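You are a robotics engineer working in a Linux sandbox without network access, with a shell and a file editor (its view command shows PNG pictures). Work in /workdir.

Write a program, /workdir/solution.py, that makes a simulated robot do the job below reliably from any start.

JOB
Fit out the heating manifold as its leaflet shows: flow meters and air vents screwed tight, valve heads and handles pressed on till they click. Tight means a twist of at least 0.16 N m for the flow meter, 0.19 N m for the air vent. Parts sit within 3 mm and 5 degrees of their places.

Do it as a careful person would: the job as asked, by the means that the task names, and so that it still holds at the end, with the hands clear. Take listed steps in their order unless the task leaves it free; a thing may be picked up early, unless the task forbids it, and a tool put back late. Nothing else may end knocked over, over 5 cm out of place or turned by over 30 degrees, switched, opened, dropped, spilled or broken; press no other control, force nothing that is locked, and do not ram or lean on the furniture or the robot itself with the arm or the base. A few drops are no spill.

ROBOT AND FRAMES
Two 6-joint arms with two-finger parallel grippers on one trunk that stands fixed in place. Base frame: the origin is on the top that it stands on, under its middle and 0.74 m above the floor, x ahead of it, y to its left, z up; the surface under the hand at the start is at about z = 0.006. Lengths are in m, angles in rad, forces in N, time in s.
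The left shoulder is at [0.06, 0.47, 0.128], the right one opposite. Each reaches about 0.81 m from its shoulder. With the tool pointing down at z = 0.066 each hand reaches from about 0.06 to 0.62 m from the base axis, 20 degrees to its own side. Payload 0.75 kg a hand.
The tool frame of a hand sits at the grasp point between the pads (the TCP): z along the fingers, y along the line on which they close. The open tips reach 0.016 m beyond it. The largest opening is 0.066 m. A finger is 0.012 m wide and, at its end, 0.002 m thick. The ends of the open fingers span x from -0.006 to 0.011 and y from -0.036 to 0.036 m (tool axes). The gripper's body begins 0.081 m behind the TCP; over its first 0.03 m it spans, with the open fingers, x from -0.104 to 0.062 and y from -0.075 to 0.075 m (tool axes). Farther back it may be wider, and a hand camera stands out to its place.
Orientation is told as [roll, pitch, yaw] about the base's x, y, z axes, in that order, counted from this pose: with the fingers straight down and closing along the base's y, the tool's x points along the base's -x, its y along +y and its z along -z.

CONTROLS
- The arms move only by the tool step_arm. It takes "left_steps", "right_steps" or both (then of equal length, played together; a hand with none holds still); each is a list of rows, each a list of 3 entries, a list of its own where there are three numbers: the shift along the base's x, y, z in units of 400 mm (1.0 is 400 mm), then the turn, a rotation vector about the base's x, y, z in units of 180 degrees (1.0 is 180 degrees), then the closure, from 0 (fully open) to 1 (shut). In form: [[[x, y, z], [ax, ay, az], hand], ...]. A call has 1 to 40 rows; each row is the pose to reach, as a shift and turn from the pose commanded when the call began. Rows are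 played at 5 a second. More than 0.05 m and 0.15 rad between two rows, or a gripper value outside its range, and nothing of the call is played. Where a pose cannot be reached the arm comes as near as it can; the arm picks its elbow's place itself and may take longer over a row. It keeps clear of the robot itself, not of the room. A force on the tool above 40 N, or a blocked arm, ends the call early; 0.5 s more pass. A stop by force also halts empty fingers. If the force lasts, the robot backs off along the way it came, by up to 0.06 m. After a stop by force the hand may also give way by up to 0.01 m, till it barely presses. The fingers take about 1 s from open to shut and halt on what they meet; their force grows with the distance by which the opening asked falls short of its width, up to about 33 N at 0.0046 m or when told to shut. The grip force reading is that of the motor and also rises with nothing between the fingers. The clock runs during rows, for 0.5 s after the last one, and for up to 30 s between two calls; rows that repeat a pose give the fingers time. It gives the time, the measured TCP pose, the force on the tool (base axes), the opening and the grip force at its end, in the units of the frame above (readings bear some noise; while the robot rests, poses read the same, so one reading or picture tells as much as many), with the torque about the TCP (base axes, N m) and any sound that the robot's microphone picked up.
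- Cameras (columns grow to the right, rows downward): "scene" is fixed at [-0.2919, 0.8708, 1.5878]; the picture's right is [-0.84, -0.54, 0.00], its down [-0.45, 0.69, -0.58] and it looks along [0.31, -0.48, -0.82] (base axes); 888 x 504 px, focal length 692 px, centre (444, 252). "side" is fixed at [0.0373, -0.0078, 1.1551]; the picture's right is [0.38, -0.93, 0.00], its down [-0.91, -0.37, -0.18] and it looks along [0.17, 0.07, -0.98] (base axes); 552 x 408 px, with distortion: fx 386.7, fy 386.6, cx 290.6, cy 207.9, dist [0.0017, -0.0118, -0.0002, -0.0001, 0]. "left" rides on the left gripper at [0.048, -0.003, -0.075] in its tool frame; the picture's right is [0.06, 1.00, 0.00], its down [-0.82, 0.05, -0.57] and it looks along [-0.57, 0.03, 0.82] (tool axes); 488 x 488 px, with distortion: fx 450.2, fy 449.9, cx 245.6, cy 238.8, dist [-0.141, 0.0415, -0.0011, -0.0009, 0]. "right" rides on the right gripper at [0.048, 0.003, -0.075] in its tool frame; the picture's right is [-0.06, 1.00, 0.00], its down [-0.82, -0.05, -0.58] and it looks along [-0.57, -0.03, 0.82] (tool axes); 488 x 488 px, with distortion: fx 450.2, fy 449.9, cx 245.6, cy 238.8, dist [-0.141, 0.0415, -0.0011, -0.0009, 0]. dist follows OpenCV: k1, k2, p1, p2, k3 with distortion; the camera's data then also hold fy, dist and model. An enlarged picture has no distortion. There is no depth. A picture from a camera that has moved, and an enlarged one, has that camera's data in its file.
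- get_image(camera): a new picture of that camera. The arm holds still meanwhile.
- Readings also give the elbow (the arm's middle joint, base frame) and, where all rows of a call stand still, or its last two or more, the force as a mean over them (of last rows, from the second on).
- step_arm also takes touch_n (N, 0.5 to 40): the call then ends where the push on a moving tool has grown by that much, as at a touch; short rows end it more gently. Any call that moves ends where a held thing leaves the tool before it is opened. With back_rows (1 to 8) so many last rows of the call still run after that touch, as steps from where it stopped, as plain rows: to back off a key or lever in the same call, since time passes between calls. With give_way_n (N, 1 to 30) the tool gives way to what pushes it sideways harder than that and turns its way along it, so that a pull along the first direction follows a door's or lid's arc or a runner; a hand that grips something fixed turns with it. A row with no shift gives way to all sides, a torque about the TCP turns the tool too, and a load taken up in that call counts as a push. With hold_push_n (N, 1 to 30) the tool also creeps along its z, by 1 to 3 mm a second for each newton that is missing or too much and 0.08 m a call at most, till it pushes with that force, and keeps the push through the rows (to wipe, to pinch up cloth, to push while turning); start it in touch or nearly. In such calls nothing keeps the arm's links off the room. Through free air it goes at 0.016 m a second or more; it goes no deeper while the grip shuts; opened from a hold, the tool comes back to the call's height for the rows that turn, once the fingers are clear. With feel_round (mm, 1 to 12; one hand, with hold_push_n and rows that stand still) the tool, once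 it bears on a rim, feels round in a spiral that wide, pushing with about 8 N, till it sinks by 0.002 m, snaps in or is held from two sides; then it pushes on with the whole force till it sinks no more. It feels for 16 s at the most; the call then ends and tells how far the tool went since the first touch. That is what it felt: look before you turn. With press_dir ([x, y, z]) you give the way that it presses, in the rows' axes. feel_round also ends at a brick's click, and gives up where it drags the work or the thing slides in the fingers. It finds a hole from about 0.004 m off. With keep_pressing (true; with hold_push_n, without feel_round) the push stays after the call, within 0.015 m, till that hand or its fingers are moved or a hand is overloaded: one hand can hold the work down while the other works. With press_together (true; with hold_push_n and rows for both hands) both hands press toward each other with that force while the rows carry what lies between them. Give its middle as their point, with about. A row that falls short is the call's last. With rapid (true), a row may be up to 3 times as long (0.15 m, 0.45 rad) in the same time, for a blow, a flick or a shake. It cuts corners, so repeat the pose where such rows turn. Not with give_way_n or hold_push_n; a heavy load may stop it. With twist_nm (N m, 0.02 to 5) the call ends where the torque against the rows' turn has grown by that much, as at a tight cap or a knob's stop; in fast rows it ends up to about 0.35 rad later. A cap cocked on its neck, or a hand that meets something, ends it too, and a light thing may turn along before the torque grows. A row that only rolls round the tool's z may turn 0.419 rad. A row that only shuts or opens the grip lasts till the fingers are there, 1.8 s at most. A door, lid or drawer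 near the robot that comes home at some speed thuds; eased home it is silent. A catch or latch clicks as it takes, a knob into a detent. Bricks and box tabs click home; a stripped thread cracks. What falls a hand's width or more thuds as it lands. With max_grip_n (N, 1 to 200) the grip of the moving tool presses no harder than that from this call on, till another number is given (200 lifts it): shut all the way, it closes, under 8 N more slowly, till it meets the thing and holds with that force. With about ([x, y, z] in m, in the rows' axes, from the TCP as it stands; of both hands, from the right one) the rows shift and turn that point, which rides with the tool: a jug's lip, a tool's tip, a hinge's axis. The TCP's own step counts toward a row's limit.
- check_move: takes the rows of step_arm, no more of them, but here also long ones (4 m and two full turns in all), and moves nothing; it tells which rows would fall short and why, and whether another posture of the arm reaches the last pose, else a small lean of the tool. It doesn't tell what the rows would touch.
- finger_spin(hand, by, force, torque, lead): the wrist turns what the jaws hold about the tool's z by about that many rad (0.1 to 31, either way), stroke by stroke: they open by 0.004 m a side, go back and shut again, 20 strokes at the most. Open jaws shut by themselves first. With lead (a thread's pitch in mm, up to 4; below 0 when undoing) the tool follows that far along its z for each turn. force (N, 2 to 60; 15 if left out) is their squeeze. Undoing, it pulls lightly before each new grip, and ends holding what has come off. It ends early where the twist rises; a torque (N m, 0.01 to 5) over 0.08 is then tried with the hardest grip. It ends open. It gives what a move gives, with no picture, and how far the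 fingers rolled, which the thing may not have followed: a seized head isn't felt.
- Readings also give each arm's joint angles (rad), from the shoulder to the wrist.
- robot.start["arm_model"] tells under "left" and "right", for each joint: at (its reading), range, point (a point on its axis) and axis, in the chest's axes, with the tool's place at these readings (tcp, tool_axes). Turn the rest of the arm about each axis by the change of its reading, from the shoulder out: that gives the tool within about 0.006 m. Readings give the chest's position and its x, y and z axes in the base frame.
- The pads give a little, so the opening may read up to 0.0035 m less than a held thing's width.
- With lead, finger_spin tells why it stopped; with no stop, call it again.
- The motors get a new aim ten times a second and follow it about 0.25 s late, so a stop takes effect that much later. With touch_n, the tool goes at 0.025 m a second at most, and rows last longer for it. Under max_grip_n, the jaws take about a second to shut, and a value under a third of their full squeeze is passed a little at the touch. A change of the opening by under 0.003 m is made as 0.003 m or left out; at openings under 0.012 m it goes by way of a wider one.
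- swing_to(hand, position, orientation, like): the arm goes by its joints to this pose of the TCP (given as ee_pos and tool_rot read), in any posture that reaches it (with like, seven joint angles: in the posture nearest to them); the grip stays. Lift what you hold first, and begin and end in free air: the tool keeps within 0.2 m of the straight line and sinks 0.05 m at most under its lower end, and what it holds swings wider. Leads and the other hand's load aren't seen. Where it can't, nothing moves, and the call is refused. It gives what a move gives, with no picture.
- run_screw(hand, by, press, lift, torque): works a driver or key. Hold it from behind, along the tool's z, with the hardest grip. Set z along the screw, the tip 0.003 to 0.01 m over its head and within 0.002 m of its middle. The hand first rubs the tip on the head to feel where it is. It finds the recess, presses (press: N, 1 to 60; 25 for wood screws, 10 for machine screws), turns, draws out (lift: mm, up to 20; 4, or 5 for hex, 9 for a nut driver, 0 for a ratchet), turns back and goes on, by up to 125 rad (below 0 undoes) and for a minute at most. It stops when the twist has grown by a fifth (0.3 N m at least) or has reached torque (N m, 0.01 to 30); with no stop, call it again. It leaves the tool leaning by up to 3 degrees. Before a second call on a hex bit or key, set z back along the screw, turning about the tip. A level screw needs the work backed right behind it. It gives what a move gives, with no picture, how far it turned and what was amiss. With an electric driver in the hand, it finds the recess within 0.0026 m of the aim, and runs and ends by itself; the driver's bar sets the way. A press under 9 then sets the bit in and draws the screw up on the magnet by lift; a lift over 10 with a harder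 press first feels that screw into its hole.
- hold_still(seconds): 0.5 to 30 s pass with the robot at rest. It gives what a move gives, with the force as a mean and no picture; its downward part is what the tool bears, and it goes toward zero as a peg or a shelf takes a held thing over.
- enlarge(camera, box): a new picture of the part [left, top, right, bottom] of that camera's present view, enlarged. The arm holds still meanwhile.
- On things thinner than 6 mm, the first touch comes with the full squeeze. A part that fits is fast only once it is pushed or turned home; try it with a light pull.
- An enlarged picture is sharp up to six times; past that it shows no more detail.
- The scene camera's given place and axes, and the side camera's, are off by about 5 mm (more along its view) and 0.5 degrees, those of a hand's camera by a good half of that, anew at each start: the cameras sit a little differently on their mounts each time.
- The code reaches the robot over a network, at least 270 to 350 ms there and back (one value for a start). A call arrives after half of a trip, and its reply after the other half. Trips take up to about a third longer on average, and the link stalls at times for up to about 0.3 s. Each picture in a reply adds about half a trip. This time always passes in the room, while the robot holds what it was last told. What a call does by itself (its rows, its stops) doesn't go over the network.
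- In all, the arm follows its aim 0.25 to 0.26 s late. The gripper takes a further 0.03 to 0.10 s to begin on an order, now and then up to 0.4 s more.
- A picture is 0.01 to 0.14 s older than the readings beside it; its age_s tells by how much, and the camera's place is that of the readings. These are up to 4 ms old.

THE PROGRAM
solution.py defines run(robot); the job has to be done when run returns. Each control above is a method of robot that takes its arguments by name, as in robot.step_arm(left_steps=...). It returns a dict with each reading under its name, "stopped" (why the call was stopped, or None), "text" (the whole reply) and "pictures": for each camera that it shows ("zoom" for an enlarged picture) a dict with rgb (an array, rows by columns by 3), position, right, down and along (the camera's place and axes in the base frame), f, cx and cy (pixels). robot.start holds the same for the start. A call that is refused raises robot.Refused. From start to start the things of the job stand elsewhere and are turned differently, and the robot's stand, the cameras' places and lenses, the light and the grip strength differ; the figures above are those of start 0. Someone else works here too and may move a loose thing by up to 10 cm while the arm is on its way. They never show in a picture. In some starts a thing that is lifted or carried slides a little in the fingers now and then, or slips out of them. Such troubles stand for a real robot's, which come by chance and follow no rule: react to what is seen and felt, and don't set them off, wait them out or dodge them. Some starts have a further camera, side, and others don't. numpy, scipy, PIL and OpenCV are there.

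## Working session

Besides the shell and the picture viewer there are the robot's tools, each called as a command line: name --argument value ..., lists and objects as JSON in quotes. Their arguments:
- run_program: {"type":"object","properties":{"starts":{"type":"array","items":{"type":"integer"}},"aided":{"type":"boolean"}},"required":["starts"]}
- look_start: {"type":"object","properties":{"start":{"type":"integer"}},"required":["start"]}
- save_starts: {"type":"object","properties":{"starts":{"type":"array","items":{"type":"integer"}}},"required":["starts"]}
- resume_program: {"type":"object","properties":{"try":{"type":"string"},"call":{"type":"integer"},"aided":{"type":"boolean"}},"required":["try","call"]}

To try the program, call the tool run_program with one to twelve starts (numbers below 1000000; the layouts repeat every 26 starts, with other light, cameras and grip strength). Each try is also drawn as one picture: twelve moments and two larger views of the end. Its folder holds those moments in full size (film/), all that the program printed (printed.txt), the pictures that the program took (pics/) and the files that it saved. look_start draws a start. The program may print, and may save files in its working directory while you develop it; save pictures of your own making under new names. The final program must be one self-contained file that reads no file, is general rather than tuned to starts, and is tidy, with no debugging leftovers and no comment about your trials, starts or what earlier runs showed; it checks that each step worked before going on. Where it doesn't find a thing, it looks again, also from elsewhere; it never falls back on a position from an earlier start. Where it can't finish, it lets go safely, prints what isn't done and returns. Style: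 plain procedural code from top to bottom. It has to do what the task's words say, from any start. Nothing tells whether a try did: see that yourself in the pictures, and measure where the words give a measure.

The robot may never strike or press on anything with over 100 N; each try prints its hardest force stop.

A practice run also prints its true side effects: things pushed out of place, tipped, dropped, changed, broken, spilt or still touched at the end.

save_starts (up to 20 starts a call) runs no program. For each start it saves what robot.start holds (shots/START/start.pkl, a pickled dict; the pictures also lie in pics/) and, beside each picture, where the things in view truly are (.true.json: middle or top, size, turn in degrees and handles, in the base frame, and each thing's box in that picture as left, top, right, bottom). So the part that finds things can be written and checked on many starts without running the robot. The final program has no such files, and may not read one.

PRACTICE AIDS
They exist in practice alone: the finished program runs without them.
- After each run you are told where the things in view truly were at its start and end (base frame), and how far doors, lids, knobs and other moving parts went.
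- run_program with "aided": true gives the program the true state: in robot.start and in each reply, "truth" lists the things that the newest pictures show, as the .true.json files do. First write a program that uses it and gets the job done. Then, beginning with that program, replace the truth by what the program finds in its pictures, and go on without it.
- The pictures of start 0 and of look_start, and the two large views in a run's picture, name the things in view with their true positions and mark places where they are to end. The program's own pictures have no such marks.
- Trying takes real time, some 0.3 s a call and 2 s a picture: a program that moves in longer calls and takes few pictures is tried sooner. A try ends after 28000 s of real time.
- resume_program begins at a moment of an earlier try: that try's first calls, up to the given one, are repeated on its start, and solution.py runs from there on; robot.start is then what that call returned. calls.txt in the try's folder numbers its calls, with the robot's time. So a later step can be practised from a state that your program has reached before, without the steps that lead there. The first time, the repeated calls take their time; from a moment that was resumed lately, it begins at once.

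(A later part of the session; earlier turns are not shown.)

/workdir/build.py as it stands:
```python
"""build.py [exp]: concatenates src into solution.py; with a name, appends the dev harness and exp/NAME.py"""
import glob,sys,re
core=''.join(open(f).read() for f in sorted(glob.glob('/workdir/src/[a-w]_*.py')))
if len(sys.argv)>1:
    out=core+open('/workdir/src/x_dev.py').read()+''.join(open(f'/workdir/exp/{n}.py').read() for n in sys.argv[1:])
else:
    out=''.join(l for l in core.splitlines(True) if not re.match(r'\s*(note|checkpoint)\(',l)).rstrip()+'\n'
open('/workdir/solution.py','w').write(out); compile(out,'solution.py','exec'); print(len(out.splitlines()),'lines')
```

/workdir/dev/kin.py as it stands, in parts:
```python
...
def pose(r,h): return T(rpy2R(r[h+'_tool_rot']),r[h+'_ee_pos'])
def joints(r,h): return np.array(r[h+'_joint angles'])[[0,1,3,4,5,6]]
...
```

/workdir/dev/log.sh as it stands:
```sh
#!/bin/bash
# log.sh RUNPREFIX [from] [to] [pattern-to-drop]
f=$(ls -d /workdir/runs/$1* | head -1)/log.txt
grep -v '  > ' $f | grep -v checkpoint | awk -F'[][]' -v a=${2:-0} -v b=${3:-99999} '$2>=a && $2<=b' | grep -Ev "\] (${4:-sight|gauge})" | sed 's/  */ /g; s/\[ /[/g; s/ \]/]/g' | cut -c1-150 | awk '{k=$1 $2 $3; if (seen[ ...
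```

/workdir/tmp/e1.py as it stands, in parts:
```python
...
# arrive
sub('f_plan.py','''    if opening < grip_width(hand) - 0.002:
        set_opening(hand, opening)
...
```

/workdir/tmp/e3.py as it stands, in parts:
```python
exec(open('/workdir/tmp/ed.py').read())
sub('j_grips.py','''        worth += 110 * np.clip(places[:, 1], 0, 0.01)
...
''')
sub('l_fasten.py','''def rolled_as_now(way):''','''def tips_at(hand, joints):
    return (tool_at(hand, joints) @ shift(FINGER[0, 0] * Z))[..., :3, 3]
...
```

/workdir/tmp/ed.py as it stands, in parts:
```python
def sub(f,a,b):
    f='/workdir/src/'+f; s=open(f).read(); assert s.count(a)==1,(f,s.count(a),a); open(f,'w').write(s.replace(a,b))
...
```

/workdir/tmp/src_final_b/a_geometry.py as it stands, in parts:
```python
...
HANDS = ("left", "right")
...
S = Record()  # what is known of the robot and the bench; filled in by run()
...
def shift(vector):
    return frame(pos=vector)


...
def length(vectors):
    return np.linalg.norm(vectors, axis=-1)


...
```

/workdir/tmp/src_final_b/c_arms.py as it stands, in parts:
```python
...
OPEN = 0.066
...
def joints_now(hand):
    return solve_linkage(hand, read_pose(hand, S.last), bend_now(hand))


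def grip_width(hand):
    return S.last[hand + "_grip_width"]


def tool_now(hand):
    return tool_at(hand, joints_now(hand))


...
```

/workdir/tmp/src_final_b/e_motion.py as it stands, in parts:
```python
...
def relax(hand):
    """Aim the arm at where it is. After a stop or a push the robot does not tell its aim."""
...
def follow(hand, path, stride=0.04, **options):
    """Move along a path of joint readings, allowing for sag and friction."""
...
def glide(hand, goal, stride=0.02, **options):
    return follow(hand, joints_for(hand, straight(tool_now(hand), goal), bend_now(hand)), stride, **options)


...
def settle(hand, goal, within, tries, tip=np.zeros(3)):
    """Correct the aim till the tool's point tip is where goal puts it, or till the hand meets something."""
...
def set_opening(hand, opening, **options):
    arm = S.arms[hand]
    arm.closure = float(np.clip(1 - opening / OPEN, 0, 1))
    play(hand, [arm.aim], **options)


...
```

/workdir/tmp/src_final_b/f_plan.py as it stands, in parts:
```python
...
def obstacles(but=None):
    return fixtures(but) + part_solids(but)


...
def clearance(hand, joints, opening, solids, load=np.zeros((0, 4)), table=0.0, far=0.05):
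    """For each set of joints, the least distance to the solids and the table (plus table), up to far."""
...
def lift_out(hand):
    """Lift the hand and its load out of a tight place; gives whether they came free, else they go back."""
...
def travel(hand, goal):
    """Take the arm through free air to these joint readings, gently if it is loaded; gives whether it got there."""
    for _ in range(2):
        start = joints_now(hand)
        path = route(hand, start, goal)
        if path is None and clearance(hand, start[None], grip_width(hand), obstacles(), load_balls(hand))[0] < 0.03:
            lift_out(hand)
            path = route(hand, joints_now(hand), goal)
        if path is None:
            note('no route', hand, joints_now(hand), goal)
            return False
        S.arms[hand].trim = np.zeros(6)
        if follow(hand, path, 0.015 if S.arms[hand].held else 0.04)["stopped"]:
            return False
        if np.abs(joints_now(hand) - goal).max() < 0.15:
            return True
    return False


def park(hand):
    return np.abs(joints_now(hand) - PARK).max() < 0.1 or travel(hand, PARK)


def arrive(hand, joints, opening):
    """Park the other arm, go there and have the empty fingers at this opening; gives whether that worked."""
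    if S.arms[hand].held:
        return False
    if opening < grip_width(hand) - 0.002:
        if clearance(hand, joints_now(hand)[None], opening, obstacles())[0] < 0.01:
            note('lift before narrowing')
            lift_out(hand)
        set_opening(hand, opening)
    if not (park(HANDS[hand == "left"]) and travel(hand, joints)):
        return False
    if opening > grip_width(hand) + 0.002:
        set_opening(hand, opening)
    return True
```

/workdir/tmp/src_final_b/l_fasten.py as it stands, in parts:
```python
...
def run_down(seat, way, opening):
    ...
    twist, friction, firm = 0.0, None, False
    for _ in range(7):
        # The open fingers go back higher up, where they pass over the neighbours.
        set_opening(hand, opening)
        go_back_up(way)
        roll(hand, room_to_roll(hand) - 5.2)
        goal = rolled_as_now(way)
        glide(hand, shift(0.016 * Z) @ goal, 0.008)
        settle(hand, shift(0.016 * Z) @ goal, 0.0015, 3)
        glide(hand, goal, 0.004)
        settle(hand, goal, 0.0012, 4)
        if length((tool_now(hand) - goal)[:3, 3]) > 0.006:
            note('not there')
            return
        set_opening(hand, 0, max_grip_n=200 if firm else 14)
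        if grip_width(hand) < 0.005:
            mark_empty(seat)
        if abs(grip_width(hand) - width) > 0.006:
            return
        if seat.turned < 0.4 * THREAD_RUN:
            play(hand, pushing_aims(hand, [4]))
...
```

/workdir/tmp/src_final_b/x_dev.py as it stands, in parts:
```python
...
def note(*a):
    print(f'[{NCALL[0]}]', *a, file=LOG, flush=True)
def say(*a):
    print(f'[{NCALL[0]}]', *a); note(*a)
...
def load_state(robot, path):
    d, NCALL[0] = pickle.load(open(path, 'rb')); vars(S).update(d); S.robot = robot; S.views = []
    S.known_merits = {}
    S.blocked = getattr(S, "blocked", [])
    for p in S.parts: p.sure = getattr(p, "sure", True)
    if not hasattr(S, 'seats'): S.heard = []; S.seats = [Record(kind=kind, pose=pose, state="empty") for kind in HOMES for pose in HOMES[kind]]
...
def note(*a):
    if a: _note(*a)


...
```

```bash
cd /workdir && python3 - <<'E'
exec(open('/workdir/tmp/ed.py').read())
sub('f_plan.py','''        if follow(hand, path, 0.015 if S.arms[hand].held else 0.04)["stopped"]:
            return False
''','''        if follow(hand, path, 0.015 if S.arms[hand].held else 0.04)["stopped"]:
            if not S.arms[hand].held:
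                note('lift after a stop')
                lift_out(hand)
            return False
''')
sub('f_plan.py','''    """Park the other arm, go there and have the empty fingers at this opening; gives whether that worked."""
    if S.arms[hand].held:
        return False
    if opening < grip_width(hand) - 0.002:
''','''    """Park the other arm, go there and have the empty fingers at this opening; gives whether that worked.

    They travel at the narrower opening, unless they need the wider one to pass round a part there.
    """
    if S.arms[hand].held:
        return False
    room_as_now, room = (clearance(hand, joints[None], width, obstacles())[0] for width in (grip_width(hand), opening))
    if opening < grip_width(hand) - 0.002 or room_as_now < min(room - 0.003, 0.01):
        note('opening first', grip_width(hand), opening, round(room_as_now, 4), round(room, 4))
''')
sub('l_fasten.py','''        settle(hand, shift(0.016 * Z) @ goal, 0.0015, 3)
        glide(hand, goal, 0.004)
        settle(hand, goal, 0.0012, 4)
''','''        settle(hand, shift(0.016 * Z) @ goal, 0.0015, 3)
        if length((tool_now(hand) - goal)[:3, 3]) < 0.028:
            glide(hand, goal, 0.004)
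            settle(hand, goal, 0.0012, 4)
''')
E
diff -r tmp/src_final_b src; sed -n 85,125p src/g_calib.py; sed -n 1,45p src/i_survey.py
```

```text
diff -r tmp/src_final_b/f_plan.py src/f_plan.py
167a168,170
>             if not S.arms[hand].held:
>                 note('lift after a stop')
>                 lift_out(hand)
179c182,185
<     """Park the other arm, go there and have the empty fingers at this opening; gives whether that worked."""
---
>     """Park the other arm, go there and have the empty fingers at this opening; gives whether that worked.
> 
>     They travel at the narrower opening, unless they need the wider one to pass round a part there.
>     """
182c188,190
<     if opening < grip_width(hand) - 0.002:
---
>     room_as_now, room = (clearance(hand, joints[None], width, obstacles())[0] for width in (grip_width(hand), opening))
>     if opening < grip_width(hand) - 0.002 or room_as_now < min(room - 0.003, 0.01):
>         note('opening first', grip_width(hand), opening, round(room_as_now, 4), round(room, 4))
diff -r tmp/src_final_b/l_fasten.py src/l_fasten.py
189,190c189,191
<         glide(hand, goal, 0.004)
<         settle(hand, goal, 0.0012, 4)
---
>         if length((tool_now(hand) - goal)[:3, 3]) < 0.028:
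>             glide(hand, goal, 0.004)
>             settle(hand, goal, 0.0012, 4)
    note('gauge', np.round(arm.errors[:3] * 1000, 1), np.round(np.degrees(arm.errors[3:12]), 2), np.round(arm.errors[12:15] * 1000, 1), np.round(np.degrees(arm.errors[15:]), 2))
    return True


def viewpoint(hand, target, distance, heading, tilt):
    """The tool pose from which the hand's camera sees target in the free part of its picture."""
    pose = pointing(np.zeros(3), heading, tilt)
    camera = pose @ S.arms[hand].mount
    return shift(target - carry(camera, distance * unit(np.array([0, -0.1, 1])))) @ pose


def calibrate(hand):
    """Look at the manifold from many sides and fit the arm's errors; gives whether that worked."""
    arm = S.arms[hand]
    foot = carry(arm.base, shoulder(hand))
    stations = product((-0.19, -0.1, 0, 0.09), (0.22, 0.3, 0.36), np.linspace(-1.8, 1.8, 9), (-0.45, -0.1, 0.25))
    poses = [viewpoint(hand, np.array([0, y, 0.06]), distance, np.arctan2(y - foot[1], -foot[0]) + heading, tilt)
             for y, distance, heading, tilt in stations]
    joints = joints_for(hand, np.array(poses))
    joints = joints[reachable(joints) & (joints[:, 4] > 0.6) & (joints[:, 2] > 0.65)]
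    joints = joints[clearance(hand, joints, OPEN, obstacles(), far=0.06) > 0.055]
    chosen = [joints[length((joints - np.median(joints, 0))).argmin()]]
    while len(chosen) < 16:
        chosen.append(joints[length((joints[:, None] - chosen) * [2, 1.5, 1.5, 1.5, 1.5, 0.7]).min(1).argmax()])
    missed = []
    for batch in (chosen[:9], chosen[9:]):
        while batch and len(arm.sightings) < 9:
            nearest = int(np.argmin(np.abs(np.array(batch) - joints_now(hand)).max(1))) if arm.sightings else 0
            if arrive(hand, batch.pop(nearest), OPEN):
                S.views.append(look(hand))
                if sight_manifold(S.views[-1]):
                    missed = [view for view in missed if not sight_manifold(view)]
                else:
                    missed.append(S.views[-1])
    arm.doubt = 0.0015
    for view in S.views:
        view.pose = tool_at(view.hand, view.joints) @ S.arms[view.hand].mount
    return len(arm.sightings) >= 6


# ---------------------------------------------------------------- looking over the bench

def bench_cells():
    """Points at a part's height all over the bench where a part may lie."""
    cells = np.array(list(product(np.arange(-0.34, 0.27, 0.02), np.arange(-0.44, 0.53, 0.02), [0.0])))
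    cells[:, 2] = 0.018 + np.max([2 * s.half * (distance_to(s, cells) < 0.001) for s in MANIFOLD[:2]], 0)
    return cells[np.min([distance_to(s, cells) for s in fixtures()], 0) > 0.008]


def cells_shown(pose, cells, solids):
    """Which cells a hand's camera at this pose shows well, clear of its open fingers."""
    local = (cells - pose[:3, 3]) @ pose[:3, :3]
    u, v = np.abs(local[:, 0] / local[:, 2]), local[:, 1] / local[:, 2]
    shown = ((local[:, 2] > 0.1) & (length(local) < 0.52) & (np.abs(v) < 0.47)
             & ((u < 0.2 + 0.25 * np.maximum(v, 0)) | (v < -0.36) & (u < 0.45))
             & (unit(pose[:3, 3] - cells)[:, 2] > 0.7))
    shown[shown] = ~hidden(solids, pose[:3, 3], cells[shown])
    return shown


def survey_stations(hand, cells):
    """Postures high over the bench, and the cells that each shows."""
    poses = []
    for heading, reach, tilt, twist in product(SIDE[hand] * np.linspace(-0.1, 1.28, 9), (0.2, 0.29, 0.38, 0.46),
                                               (-0.45, -0.1, 0.3), (-2.8, -1.5, 0, 1.5, 2.8)):
        wrist = shoulder(hand) + reach * turn(heading * Z) @ X + (0.43 - 0.3 * reach) * Z
        poses.append(pointing(wrist, heading, tilt) @ spin(twist * Z) @ shift(HAND * Z))
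    joints = solve_linkage(hand, np.array(poses), 1)
    joints = joints[reachable(joints) & (joints[:, 2] > 0.6) & (clearance(hand, joints, OPEN, obstacles()) > 0.04)]
    solids = [s for s in obstacles() if max(s.radius, s.half) > 0.02]
    return joints, np.array([cells_shown(pose, cells, solids) for pose in tool_at(hand, joints) @ S.arms[hand].mount])


def look_from(hand, joints):
    """Go there and look; gives the view, or None."""
    if not arrive(hand, joints, OPEN):
        return None
    S.views.append(look(hand))
    return S.views[-1]


def empty_seats(kind):
    return [seat for seat in S.seats if seat.kind == kind and seat.state == "empty"]
```

```bash
cd /workdir && cat > exp/shut.py <<'E'
_screw_tight, _arrive, _fit_all = screw_tight, arrive, fit_all
DONE = []
def old_arrive(hand, joints, opening):
    if S.arms[hand].held: return False
    if opening < grip_width(hand) - 0.002:
        if clearance(hand, joints_now(hand)[None], opening, obstacles())[0] < 0.01: lift_out(hand)
        set_opening(hand, opening)
    if not (park(HANDS[hand == "left"]) and travel(hand, joints)): return False
    if opening > grip_width(hand) + 0.002: set_opening(hand, opening)
    return True
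def screw_tight(seat):
    global arrive
    if not any(s is seat for s in DONE):
        DONE.append(seat)
        for hand in HANDS:
            park(hand); set_opening(hand, 0)
        arrive = old_arrive if len(DONE) == 4 else _arrive
        say('shut before meter', len(DONE), 'old arrive' if len(DONE) == 4 else 'new arrive', S.last.get('stops so far'))
    _screw_tight(seat)
    arrive = _arrive
def fit_all(kind):
    return kind == 'flow meter' and _fit_all(kind)
E
python3 build.py shut
```

```text
2223 lines
```

run_program --starts '[5016,5013,5014,5017,5018,5020]'

```text
start 5016: the program ran to its end; ended at 1239 s after 640 calls; force stops 0; side effects: none; picture: runs/066_start5016/film.png
truly, at the start (base frame, m): flow meter middle [0.469, -0.189, 0.013], turned 173.0 degrees; flow meter middle [0.209, -0.016, 0.013], turned 36.0 degrees; flow meter middle [0.208, -0.297, 0.013], turned -114.0 degrees; flow meter middle [0.351, -0.355, 0.013], turned 153.0 degrees; air vent middle [0.192, -0.216, 0.017], turned -74.0 degrees; air vent middle [0.462, 0.011, 0.016], turned 62.0 degrees; valve head middle [0.084, 0.274, 0.02], turned -115.0 degrees; valve head middle [0.353, 0.239, 0.02], turned 163.0 degrees; valve head middle [0.498, 0.289, 0.02], turned 95.0 degrees; valve head middle [0.254, 0.263, 0.02], turned 157.0 degrees; valve handle middle [0.094, 0.162, 0.008], turned 121.0 degrees; valve handle middle [0.439, 0.366, 0.008], turned -17.0 degrees; manifold leaflet middle [0.62, -0.005, 0.133], turned -91.0 degrees
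truly, at the end (base frame, m): flow meter middle [0.39, -0.08, 0.123], turned -45.0 degrees; flow meter middle [0.39, -0.03, 0.123], turned -132.0 degrees; flow meter middle [0.39, 0.07, 0.123], turned 140.0 degrees; flow meter middle [0.39, 0.02, 0.123], turned -84.0 degrees; air vent middle [0.192, -0.216, 0.017], turned -74.0 degrees; air vent middle [0.469, -0.262, 0.016], turned -123.0 degrees; valve head middle [0.084, 0.274, 0.02], turned -115.0 degrees; valve head middle [0.353, 0.239, 0.02], turned 163.0 degrees; valve head middle [0.498, 0.289, 0.02], turned 95.0 degrees; valve head middle [0.254, 0.263, 0.02], turned 157.0 degrees; valve handle middle [0.094, 0.162, 0.008], turned 121.0 degrees; valve handle middle [0.439, 0.366, 0.008], turned -17.0 degrees; cable grommet middle [0.21, -0.58, 0.023], turned -90.0 degrees; consumer unit cover middle [0.355, -0.53, 0.013], turned -90.0 degrees; cable grommet middle [0.21, -0.64, 0.023], turned -90.0 degrees; cable grommet middle [0.21, -0.7, 0.023], turned -90.0 degrees
The flow meter slipped out of the fingers; looking for it.
[160] shut before meter 1 new arrive None
One flow meter is tight at 0.30 N m.
[275] shut before meter 2 new arrive None
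One flow meter is tight at 0.27 N m.
[440] shut before meter 3 new arrive None
One flow meter is tight at 0.26 N m.
[572] shut before meter 4 old arrive None
One flow meter is tight at 0.26 N m.
Not done: one air vent is not fitted.
Not done: one air vent is not fitted.
Not done: one valve head is not fitted.
Not done: one valve head is not fitted.
Not done: one valve head is not fitted.
Not done: one valve head is not fitted.
Not done: one red handle is not fitted.
Not done: one blue handle is not fitted.

start 5013: the program ran to its end; ended at 1145 s after 562 calls; force stops 0; side effects: none; picture: runs/066_start5013/film.png
truly, at the start (base frame, m): flow meter middle [0.161, -0.261, 0.013], turned -37.0 degrees; flow meter middle [0.098, -0.055, 0.013], turned -32.0 degrees; flow meter middle [0.136, -0.16, 0.013], turned -70.0 degrees; flow meter middle [0.222, -0.242, 0.013], turned 87.0 degrees; air vent middle [0.443, -0.304, 0.016], turned 11.0 degrees; air vent middle [0.228, -0.043, 0.016], turned -162.0 degrees; valve head middle [0.251, 0.321, 0.02], turned -46.0 degrees; valve head middle [0.378, 0.299, 0.02], turned 9.0 degrees; valve head middle [0.18, 0.191, 0.02], turned 119.0 degrees; valve head middle [0.236, 0.411, 0.02], turned -125.0 degrees; valve handle middle [0.418, 0.415, 0.008], turned -35.0 degrees; valve handle middle [0.204, 0.095, 0.008], turned 164.0 degrees; manifold leaflet middle [0.535, 0.113, 0.133], turned -89.0 degrees
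truly, at the end (base frame, m): flow meter middle [0.39, 0.02, 0.123], turned -101.0 degrees; flow meter middle [0.39, -0.03, 0.123], turned -96.0 degrees; flow meter middle [0.39, 0.07, 0.123], turned -92.0 degrees; flow meter middle [0.39, 0.12, 0.123], turned -10.0 degrees; air vent middle [0.443, -0.304, 0.016], turned 11.0 degrees; air vent middle [0.228, -0.043, 0.016], turned -162.0 degrees; valve head middle [0.251, 0.321, 0.02], turned -46.0 degrees; valve head middle [0.378, 0.299, 0.02], turned 9.0 degrees; valve head middle [0.18, 0.191, 0.02], turned 119.0 degrees; valve head middle [0.236, 0.411, 0.02], turned -125.0 degrees; valve handle middle [0.418, 0.415, 0.008], turned -35.0 degrees; valve handle middle [0.204, 0.095, 0.008], turned 164.0 degrees; cable grommet middle [0.21, -0.53, 0.023], turned -90.0 degrees; cable grommet middle [0.21, -0.59, 0.023], turned -90.0 degrees; consumer unit cover middle [0.355, -0.48, 0.013], turned -90.0 degrees; cable grommet middle [0.21, -0.65, 0.023], turned -90.0 degrees
[117] shut before meter 1 new arrive None
One flow meter is tight at 0.26 N m.
[221] shut before meter 2 new arrive None
One flow meter is tight at 0.33 N m.
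[326] shut before meter 3 new arrive None
One flow meter is tight at 0.29 N m.
The flow meter slipped out of the fingers; looking for it.
The flow meter slipped out of the fingers; looking for it.
[495] shut before meter 4 old arrive None
One flow meter is tight at 0.27 N m.
Not done: one air vent is not fitted.
Not done: one air vent is not fitted.
Not done: one valve head is not fitted.
Not done: one valve head is not fitted.
Not done: one valve head is not fitted.
Not done: one valve head is not fitted.
Not done: one red handle is not fitted.
Not done: one blue handle is not fitted.

start 5014: the program ran to its end; ended at 1143 s after 557 calls; force stops 0; side effects: none; picture: runs/066_start5014/film.png
truly, at the start (base frame, m): flow meter middle [0.151, -0.09, 0.013], turned -9.0 degrees; flow meter middle [0.51, -0.25, 0.013], turned 57.0 degrees; flow meter middle [0.416, -0.374, 0.013], turned 105.0 degrees; flow meter middle [0.504, -0.314, 0.013], turned 142.0 degrees; air vent middle [0.238, -0.167, 0.016], turned 128.0 degrees; air vent middle [0.49, -0.099, 0.016], turned -15.0 degrees; valve head middle [0.188, 0.046, 0.02], turned -13.0 degrees; valve head middle [0.348, 0.363, 0.02], turned -56.0 degrees; valve head middle [0.167, 0.264, 0.02], turned -72.0 degrees; valve head middle [0.173, 0.125, 0.02], turned 108.0 degrees; valve handle middle [0.108, 0.355, 0.008], turned -178.0 degrees; valve handle middle [0.384, 0.239, 0.008], turned -85.0 degrees; manifold leaflet middle [0.601, 0.021, 0.133], turned -89.0 degrees; consumer unit cover middle [0.355, -0.53, 0.013], turned -90.0 degrees
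truly, at the end (base frame, m): flow meter middle [0.39, -0.08, 0.123], turned -43.0 degrees; flow meter middle [0.39, 0.07, 0.123], turned -135.0 degrees; flow meter middle [0.39, -0.03, 0.123], turned -108.0 degrees; flow meter middle [0.39, 0.02, 0.123], turned -80.0 degrees; air vent middle [0.238, -0.167, 0.016], turned 128.0 degrees; air vent middle [0.146, -0.205, 0.016], turned 77.0 degrees; valve head middle [0.188, 0.046, 0.02], turned -13.0 degrees; valve head middle [0.348, 0.363, 0.02], turned -56.0 degrees; valve head middle [0.167, 0.264, 0.02], turned -72.0 degrees; valve head middle [0.173, 0.125, 0.02], turned 108.0 degrees; valve handle middle [0.108, 0.355, 0.008], turned -178.0 degrees; valve handle middle [0.384, 0.239, 0.008], turned -85.0 degrees; consumer unit cover middle [0.355, -0.53, 0.013], turned -90.0 degrees; cable grommet middle [0.21, -0.58, 0.023], turned -90.0 degrees; cable grommet middle [0.21, -0.64, 0.023], turned -90.0 degrees; cable grommet middle [0.21, -0.7, 0.023], turned -90.0 degrees
[159] shut before meter 1 new arrive None
One flow meter is tight at 0.28 N m.
[249] shut before meter 2 new arrive None
One flow meter is tight at 0.27 N m.
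[353] shut before meter 3 new arrive None
One flow meter is tight at 0.28 N m.
[489] shut before meter 4 old arrive None
One flow meter is tight at 0.27 N m.
Not done: one air vent is not fitted.
Not done: one air vent is not fitted.
Not done: one valve head is not fitted.
Not done: one valve head is not fitted.
Not done: one valve head is not fitted.
Not done: one valve head is not fitted.
Not done: one red handle is not fitted.
Not done: one blue handle is not fitted.

start 5017: the program ran to its end; ended at 1101 s after 564 calls; force stops 0; side effects: none; picture: runs/066_start5017/film.png
truly, at the start (base frame, m): flow meter middle [0.312, -0.187, 0.013], turned 168.0 degrees; flow meter middle [0.5, -0.311, 0.013], turned -102.0 degrees; flow meter middle [0.153, -0.33, 0.013], turned 70.0 degrees; flow meter middle [0.157, 0.013, 0.013], turned -115.0 degrees; air vent middle [0.08, -0.29, 0.017], turned -175.0 degrees; air vent middle [0.166, -0.221, 0.016], turned 144.0 degrees; valve head middle [0.308, 0.424, 0.02], turned 23.0 degrees; valve head middle [0.229, 0.081, 0.02], turned -99.0 degrees; valve head middle [0.463, 0.081, 0.02], turned 91.0 degrees; valve head middle [0.283, 0.319, 0.02], turned 122.0 degrees; valve handle middle [0.23, 0.214, 0.008], turned 72.0 degrees; valve handle middle [0.484, 0.228, 0.008], turned 10.0 degrees; manifold leaflet middle [0.625, -0.039, 0.133], turned -90.0 degrees
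truly, at the end (base frame, m): flow meter middle [0.39, 0.02, 0.123], turned 171.0 degrees; flow meter middle [0.39, -0.08, 0.123], turned -105.0 degrees; flow meter middle [0.39, -0.03, 0.123], turned 161.0 degrees; flow meter middle [0.39, 0.07, 0.123], turned 19.0 degrees; air vent middle [0.08, -0.29, 0.017], turned -175.0 degrees; air vent middle [0.166, -0.221, 0.016], turned 144.0 degrees; valve head middle [0.308, 0.424, 0.02], turned 23.0 degrees; valve head middle [0.229, 0.081, 0.02], turned -99.0 degrees; valve head middle [0.206, -0.049, 0.02], turned 180.0 degrees; valve head middle [0.283, 0.319, 0.02], turned 122.0 degrees; valve handle middle [0.23, 0.214, 0.008], turned 72.0 degrees; valve handle middle [0.484, 0.228, 0.008], turned 10.0 degrees; cable grommet middle [0.21, -0.58, 0.023], turned -90.0 degrees; consumer unit cover middle [0.355, -0.53, 0.013], turned -90.0 degrees; cable grommet middle [0.21, -0.64, 0.023], turned -90.0 degrees; cable grommet middle [0.21, -0.7, 0.023], turned -90.0 degrees
[155] shut before meter 1 new arrive None
One flow meter is tight at 0.29 N m.
[254] shut before meter 2 new arrive None
One flow meter is tight at 0.26 N m.
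[364] shut before meter 3 new arrive None
One flow meter is tight at 0.29 N m.
[492] shut before meter 4 old arrive None
One flow meter is tight at 0.30 N m.
Not done: one air vent is not fitted.
Not done: one air vent is not fitted.
Not done: one valve head is not fitted.
Not done: one valve head is not fitted.
Not done: one valve head is not fitted.
Not done: one valve head is not fitted.
Not done: one red handle is not fitted.
Not done: one blue handle is not fitted.

start 5018: the program ran to its end; ended at 1296 s after 644 calls; force stops 0; side effects: none; picture: runs/066_start5018/film.png
truly, at the start (base frame, m): flow meter middle [0.469, -0.252, 0.013], turned 133.0 degrees; flow meter middle [0.395, -0.192, 0.013], turned -109.0 degrees; flow meter middle [0.238, -0.144, 0.013], turned -133.0 degrees; flow meter middle [0.108, -0.102, 0.013], turned 80.0 degrees; air vent middle [0.285, -0.368, 0.017], turned -30.0 degrees; air vent middle [0.435, -0.311, 0.016], turned -176.0 degrees; valve head middle [0.471, 0.096, 0.02], turned -96.0 degrees; valve head middle [0.342, 0.226, 0.02], turned 71.0 degrees; valve head middle [0.219, 0.135, 0.02], turned 137.0 degrees; valve head middle [0.51, 0.347, 0.02], turned -115.0 degrees; valve handle middle [0.129, 0.156, 0.008], turned 93.0 degrees; valve handle middle [0.248, 0.021, 0.008], turned 103.0 degrees; manifold leaflet middle [0.614, 0.005, 0.133], turned -90.0 degrees
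truly, at the end (base frame, m): flow meter middle [0.39, 0.02, 0.123], turned 167.0 degrees; flow meter middle [0.39, -0.03, 0.123], turned -111.0 degrees; flow meter middle [0.39, 0.07, 0.123], turned 63.0 degrees; flow meter middle [0.39, -0.08, 0.123], turned 69.0 degrees; air vent middle [0.285, -0.368, 0.017], turned -30.0 degrees; air vent middle [0.435, -0.311, 0.016], turned -176.0 degrees; valve head middle [0.282, 0.301, 0.02], turned 120.0 degrees; valve head middle [0.342, 0.226, 0.02], turned 71.0 degrees; valve head middle [0.219, 0.135, 0.02], turned 137.0 degrees; valve head middle [0.51, 0.347, 0.02], turned -115.0 degrees; valve handle middle [0.129, 0.156, 0.008], turned 93.0 degrees; valve handle middle [0.345, 0.346, 0.008], turned 58.0 degrees; cable grommet middle [0.21, -0.58, 0.023], turned -90.0 degrees; consumer unit cover middle [0.355, -0.53, 0.013], turned -90.0 degrees; comb busbar middle [0.21, -0.821, 0.021], turned -90.0 degrees
[223] shut before meter 1 new arrive None
One flow meter is tight at 0.26 N m.
[318] shut before meter 2 new arrive None
One flow meter is tight at 0.26 N m.
[439] shut before meter 3 new arrive None
One flow meter is tight at 0.29 N m.
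[570] shut before meter 4 old arrive None
One flow meter is tight at 0.27 N m.
Not done: one air vent is not fitted.
Not done: one air vent is not fitted.
Not done: one valve head is not fitted.
Not done: one valve head is not fitted.
Not done: one valve head is not fitted.
Not done: one valve head is not fitted.
Not done: one red handle is not fitted.
Not done: one blue handle is not fitted.

start 5020: the program ran to its end; ended at 1129 s after 565 calls; force stops 0; side effects: none; picture: runs/066_start5020/film.png
truly, at the start (base frame, m): flow meter middle [0.275, -0.261, 0.013], turned -49.0 degrees; flow meter middle [0.237, -0.022, 0.013], turned -60.0 degrees; flow meter middle [0.203, 0.129, 0.013], turned 5.0 degrees; flow meter middle [0.464, -0.047, 0.013], turned 62.0 degrees; air vent middle [0.174, -0.066, 0.017], turned 139.0 degrees; air vent middle [0.349, 0.067, 0.029], turned -143.0 degrees; valve head middle [0.357, 0.374, 0.02], turned 12.0 degrees; valve head middle [0.19, 0.275, 0.02], turned 77.0 degrees; valve head middle [0.58, 0.467, 0.02], turned 124.0 degrees; valve head middle [0.259, 0.484, 0.02], turned 47.0 degrees; valve handle middle [0.11, 0.161, 0.008], turned 34.0 degrees; valve handle middle [0.223, 0.38, 0.008], turned 163.0 degrees; cable grommet middle [0.21, -0.48, 0.023], turned -90.0 degrees; consumer unit cover middle [0.355, -0.43, 0.013], turned -90.0 degrees; cable grommet middle [0.21, -0.54, 0.023], turned -90.0 degrees; cable grommet middle [0.21, -0.6, 0.023], turned -90.0 degrees
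truly, at the end (base frame, m): flow meter middle [0.39, 0.07, 0.123], turned -85.0 degrees; flow meter middle [0.39, 0.17, 0.123], turned 66.0 degrees; flow meter middle [0.39, 0.12, 0.123], turned 41.0 degrees; flow meter middle [0.39, 0.02, 0.123], turned -54.0 degrees; air vent middle [0.174, -0.066, 0.017], turned 139.0 degrees; air vent middle [0.409, 0.316, 0.016], turned 100.0 degrees; valve head middle [0.357, 0.374, 0.02], turned 12.0 degrees; valve head middle [0.19, 0.275, 0.02], turned 77.0 degrees; valve head middle [0.58, 0.467, 0.02], turned 124.0 degrees; valve head middle [0.307, 0.536, 0.02], turned -42.0 degrees; valve handle middle [0.11, 0.161, 0.008], turned 34.0 degrees; valve handle middle [0.223, 0.38, 0.008], turned 163.0 degrees; cable grommet middle [0.21, -0.54, 0.023], turned -90.0 degrees; cable grommet middle [0.21, -0.6, 0.023], turned -90.0 degrees; cable grommet middle [0.21, -0.48, 0.023], turned -90.0 degrees; consumer unit cover middle [0.355, -0.43, 0.013], turned -90.0 degrees
[167] shut before meter 1 new arrive None
One flow meter is tight at 0.29 N m.
[275] shut before meter 2 new arrive None
One flow meter is tight at 0.31 N m.
[377] shut before meter 3 new arrive None
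One flow meter is tight at 0.31 N m.
[506] shut before meter 4 old arrive None
One flow meter is tight at 0.26 N m.
Not done: one air vent is not fitted.
Not done: one air vent is not fitted.
Not done: one valve head is not fitted.
Not done: one valve head is not fitted.
Not done: one valve head is not fitted.
Not done: one valve head is not fitted.
Not done: one red handle is not fitted.
Not done: one blue handle is not fitted.
```

```bash
cd /workdir && cat > tmp/p21.py <<'E'
import glob,re,numpy as np
for f in sorted(glob.glob('/workdir/runs/066*/log.txt')):
    L=open(f).read().splitlines()
    for i,l in enumerate(L):
        if 'shut before meter' in l:
            seg=[]
            for s in L[i+1:]:
                if 'hold_still' in s: break
                seg.append(s)
            first=[re.sub(r'\[\d+\] ','',s) for s in seg if 'opening first' in s]
            steps=[s for s in seg if '> step_arm' in s]
            trav=max(steps,key=lambda s:int(re.search(r"_steps': (\d+)",s)[1]))
            trav=[s for s in steps if int(re.search(r"_steps': (\d+)",s)[1])>1][-1]
            F=np.array(eval(re.search(r'F=(\[.*?\])',trav)[1])); w=re.search(r'w=(\S+)',trav)[1]
            print(f.split('/')[-2][-4:],re.search(r'meter \d \w+',l)[0],'arrives with w',w,'F',F,first)
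    print('  other "opening first" widenings:',[l for l in L if 'opening first' in l and float(l.split()[3])<float(l.split()[4]) and float(l.split()[3])>0.003], [l for l in L if 'lift after' in l or 'not there' in l])
E
python3 tmp/p21.py
```

```text
5013 meter 1 new arrives with w 0.0413 F [0.7 1.1 2. ] ['opening first 0.0 0.0416 -0.0006 0.0139']
5013 meter 2 new arrives with w 0.0416 F [ 0.9 -0.6  2.3] ['opening first 0.0 0.0416 -0.0006 0.0139']
5013 meter 3 new arrives with w 0.0416 F [-3.7  5.2 -1.6] ['opening first 0.0 0.0416 -0.0003 0.014']
5013 meter 4 old arrives with w 0.0 F [-4.2  6.5  2.6] []
  other "opening first" widenings: [] []
5014 meter 1 new arrives with w 0.0416 F [1.6 2.3 2. ] ['opening first 0.0 0.0416 -0.0003 0.014']
5014 meter 2 new arrives with w 0.0414 F [-4.6 -6.2 -2.8] ['opening first 0.0 0.0416 -0.0005 0.0136']
5014 meter 3 new arrives with w 0.0416 F [-2.9  5.5 -1.7] ['opening first 0.0 0.0416 -0.0006 0.0139']
5014 meter 4 old arrives with w 0.0 F [-5.3  8.1 -0.4] []
  other "opening first" widenings: [] []
5016 meter 1 new arrives with w 0.0414 F [2.1 1.2 2.9] ['opening first 0.0 0.0416 -0.0003 0.014']
5016 meter 2 new arrives with w 0.0421 F [-6.8 -9.5 -4.3] ['opening first 0.0 0.0416 -0.0003 0.014']
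5016 meter 3 new arrives with w 0.0413 F [ 0.8 -0.6  2.3] ['opening first 0.0 0.0416 -0.0006 0.0139']
5016 meter 4 old arrives with w 0.0 F [-5.8  7.3 -2.7] []
  other "opening first" widenings: [] []
5017 meter 1 new arrives with w 0.0414 F [ 0.4 -0.2  1.3] ['opening first 0.0 0.0416 -0.0003 0.014']
5017 meter 2 new arrives with w 0.041 F [0.3 0.1 1.7] ['opening first 0.0 0.0416 -0.0006 0.0136']
5017 meter 3 new arrives with w 0.0414 F [ 2.4 -2.2  1.6] ['opening first 0.0 0.0416 -0.0006 0.0139']
5017 meter 4 old arrives with w 0.0 F [-6.2  7.5 -2.1] []
  other "opening first" widenings: [] []
5018 meter 1 new arrives with w 0.0416 F [1.5 1.5 2.5] ['opening first 0.0 0.0416 -0.0003 0.014']
5018 meter 2 new arrives with w 0.0416 F [-2.1 -3.4 -0.8] ['opening first 0.0 0.0416 -0.0005 0.0136']
5018 meter 3 new arrives with w 0.0414 F [ 2.  -2.3  2.1] ['opening first 0.0 0.0416 -0.0006 0.0139']
5018 meter 4 old arrives with w 0.0 F [-6.1  7.6 -2.9] []
  other "opening first" widenings: [] []
5020 meter 1 new arrives with w 0.0417 F [-2.3  4.1 -1.5] ['opening first 0.0 0.0416 -0.0006 0.0139']
5020 meter 2 new arrives with w 0.0416 F [ 0.2 -0.5  1.5] ['opening first 0.0 0.0416 -0.0003 0.014']
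5020 meter 3 new arrives with w 0.0414 F [ 3.5 -3.2  1.8] ['opening first 0.0 0.0416 -0.0003 0.014']
5020 meter 4 old arrives with w 0.0 F [-4.7  6.1  0.4] []
  other "opening first" widenings: [] []
```

```bash
cd /workdir && dev/log.sh 060 225 262 | cut -c1-140; cat > exp/snag2.py <<'E'
def wake(robot):
    load_state(robot, '/workdir/runs/060_start5016/states/0253.pkl')
    S.last, S.heard, S.parts = robot.start, [], []
    for hand in HANDS:
        arm = S.arms[hand]
        arm.held, arm.trim, arm.closure = None, np.zeros(6), 1 - grip_width(hand) / OPEN
        relax(hand)
    say([(s.kind, s.state, s.pose[:2, 3]) for s in S.seats[:4]], robot.start.get('stops so far'))
def fit_out():
    for _ in range(8):
        for seat in S.seats:
            if seat.state == 'loose':
                screw_tight(seat)
                say('after a try', seat.state, S.last.get('stops so far'))
E
python3 build.py snag2
```

```text
[229] in hand 0.71 385 d [-0.8 0.1 1.7] [-0.4 -1.1 -0.5] at [-203.3 -120.3 68.2] [57.3 0.7]
[233] in hand 0.74 386 d [0.3 0.2 0.4] [-0.1 -1.6 -0.1] at [41.5 -23.1 176.4] [-0.6 1.7]
[233] to seat [0.045 -0.025] 1.81 [0.71 0.34 1.72 1.12 0.7 1.45]
[237] in hand 0.72 386 d [-0.2 -0. 0.3] [0. -0.1 0.] at [44.8 -24.4 161.4] [-0.6 0.2]
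[242] above [-0.6 -0.4 8.]
[245] touch [0.6 0.3 -0.5]
[247] in hand 0.72 387 d [0.2 0.1 -0.] [-0.1 -0.3 -0.1] at [45.8 -24.6 128.6] [-0.2 -0.2]
[247] rests [0.8 0.4 -0.4] [-0.2 -0.2]
[254] on seat 0.74 318 [0.2 0.3 4.8] [0. 0.1 -0.]
[254] screw right 1.8 [0.95 0.73 0.75 -0.01 1.6 -1.39]
2215 lines
```

resume_program --try "059_start5016" --call 330

```text
start 5016: the program ran to its end; ended at 806 s after 81 calls; force stops 6, the hardest at 59 N; side effects: none; picture: runs/067_start5016/film.png
truly, at the start (base frame, m): flow meter middle [0.469, -0.189, 0.013], turned 173.0 degrees; flow meter middle [0.209, -0.016, 0.013], turned 36.0 degrees; flow meter middle [0.208, -0.297, 0.013], turned -114.0 degrees; flow meter middle [0.351, -0.355, 0.013], turned 153.0 degrees; air vent middle [0.192, -0.216, 0.017], turned -74.0 degrees; air vent middle [0.462, 0.011, 0.016], turned 62.0 degrees; valve head middle [0.084, 0.274, 0.02], turned -115.0 degrees; valve head middle [0.353, 0.239, 0.02], turned 163.0 degrees; valve head middle [0.498, 0.289, 0.02], turned 95.0 degrees; valve head middle [0.254, 0.263, 0.02], turned 157.0 degrees; valve handle middle [0.094, 0.162, 0.008], turned 121.0 degrees; valve handle middle [0.439, 0.366, 0.008], turned -17.0 degrees; manifold leaflet middle [0.62, -0.005, 0.133], turned -91.0 degrees
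truly, at the end (base frame, m): flow meter middle [0.39, -0.08, 0.123], turned 169.0 degrees; flow meter middle [0.39, -0.03, 0.123], turned -109.0 degrees; flow meter middle [0.208, -0.297, 0.013], turned -114.0 degrees; flow meter middle [0.351, -0.355, 0.013], turned 153.0 degrees; air vent middle [0.192, -0.216, 0.017], turned -74.0 degrees; air vent middle [0.467, -0.265, 0.016], turned -123.0 degrees; valve head middle [0.084, 0.274, 0.02], turned -115.0 degrees; valve head middle [0.353, 0.239, 0.02], turned 163.0 degrees; valve head middle [0.498, 0.289, 0.02], turned 95.0 degrees; valve head middle [0.254, 0.263, 0.02], turned 157.0 degrees; valve handle middle [0.094, 0.162, 0.008], turned 121.0 degrees; valve handle middle [0.439, 0.366, 0.008], turned -17.0 degrees; cable grommet middle [0.21, -0.58, 0.023], turned -90.0 degrees; consumer unit cover middle [0.355, -0.53, 0.013], turned -90.0 degrees; cable grommet middle [0.21, -0.64, 0.023], turned -90.0 degrees; cable grommet middle [0.21, -0.7, 0.023], turned -90.0 degrees
[255] [('flow meter', 'fast', array([ 0.045, -0.075])), ('flow meter', 'loose', array([ 0.045, -0.025])), ('flow meter', 'empty', array([0.045, 0.025])), ('flow meter', 'empty', array([0.045, 0.075]))] 5, the hardest at 59 N
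[265] after a try loose 6, the hardest at 59 N
[284] after a try loose 7, the hardest at 59 N
One flow meter is tight at 0.27 N m.
[333] after a try fast 7, the hardest at 59 N
Not done: one flow meter is not fitted.
Not done: one flow meter is not fitted.
Not done: one air vent is not fitted.
Not done: one air vent is not fitted.
Not done: one valve head is not fitted.
Not done: one valve head is not fitted.
Not done: one valve head is not fitted.
Not done: one valve head is not fitted.
Not done: one red handle is not fitted.
Not done: one blue handle is not fitted.
```

resume_program --try "059_start5016" --call 314

```text
start 5016: the program ran to its end; ended at 753 s after 58 calls; force stops 1, the hardest at 53 N; side effects: none; picture: runs/068_start5016/film.png
truly, at the start (base frame, m): flow meter middle [0.469, -0.189, 0.013], turned 173.0 degrees; flow meter middle [0.209, -0.016, 0.013], turned 36.0 degrees; flow meter middle [0.208, -0.297, 0.013], turned -114.0 degrees; flow meter middle [0.351, -0.355, 0.013], turned 153.0 degrees; air vent middle [0.192, -0.216, 0.017], turned -74.0 degrees; air vent middle [0.462, 0.011, 0.016], turned 62.0 degrees; valve head middle [0.084, 0.274, 0.02], turned -115.0 degrees; valve head middle [0.353, 0.239, 0.02], turned 163.0 degrees; valve head middle [0.498, 0.289, 0.02], turned 95.0 degrees; valve head middle [0.254, 0.263, 0.02], turned 157.0 degrees; valve handle middle [0.094, 0.162, 0.008], turned 121.0 degrees; valve handle middle [0.439, 0.366, 0.008], turned -17.0 degrees; manifold leaflet middle [0.62, -0.005, 0.133], turned -91.0 degrees
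truly, at the end (base frame, m): flow meter middle [0.39, -0.08, 0.123], turned 169.0 degrees; flow meter middle [0.39, -0.03, 0.123], turned -109.0 degrees; flow meter middle [0.208, -0.297, 0.013], turned -114.0 degrees; flow meter middle [0.351, -0.355, 0.013], turned 153.0 degrees; air vent middle [0.192, -0.216, 0.017], turned -74.0 degrees; air vent middle [0.467, -0.265, 0.016], turned -123.0 degrees; valve head middle [0.084, 0.274, 0.02], turned -115.0 degrees; valve head middle [0.353, 0.239, 0.02], turned 163.0 degrees; valve head middle [0.498, 0.289, 0.02], turned 95.0 degrees; valve head middle [0.254, 0.263, 0.02], turned 157.0 degrees; valve handle middle [0.094, 0.162, 0.008], turned 121.0 degrees; valve handle middle [0.439, 0.366, 0.008], turned -17.0 degrees; cable grommet middle [0.21, -0.58, 0.023], turned -90.0 degrees; consumer unit cover middle [0.355, -0.53, 0.013], turned -90.0 degrees; cable grommet middle [0.21, -0.64, 0.023], turned -90.0 degrees; cable grommet middle [0.21, -0.7, 0.023], turned -90.0 degrees
[255] [('flow meter', 'fast', array([ 0.045, -0.075])), ('flow meter', 'loose', array([ 0.045, -0.025])), ('flow meter', 'empty', array([0.045, 0.025])), ('flow meter', 'empty', array([0.045, 0.075]))] 1, the hardest at 53 N
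One flow meter is tight at 0.30 N m.
[310] after a try fast 1, the hardest at 53 N
Not done: one flow meter is not fitted.
Not done: one flow meter is not fitted.
Not done: one air vent is not fitted.
Not done: one air vent is not fitted.
Not done: one valve head is not fitted.
Not done: one valve head is not fitted.
Not done: one valve head is not fitted.
Not done: one valve head is not fitted.
Not done: one red handle is not fitted.
Not done: one blue handle is not fitted.
```

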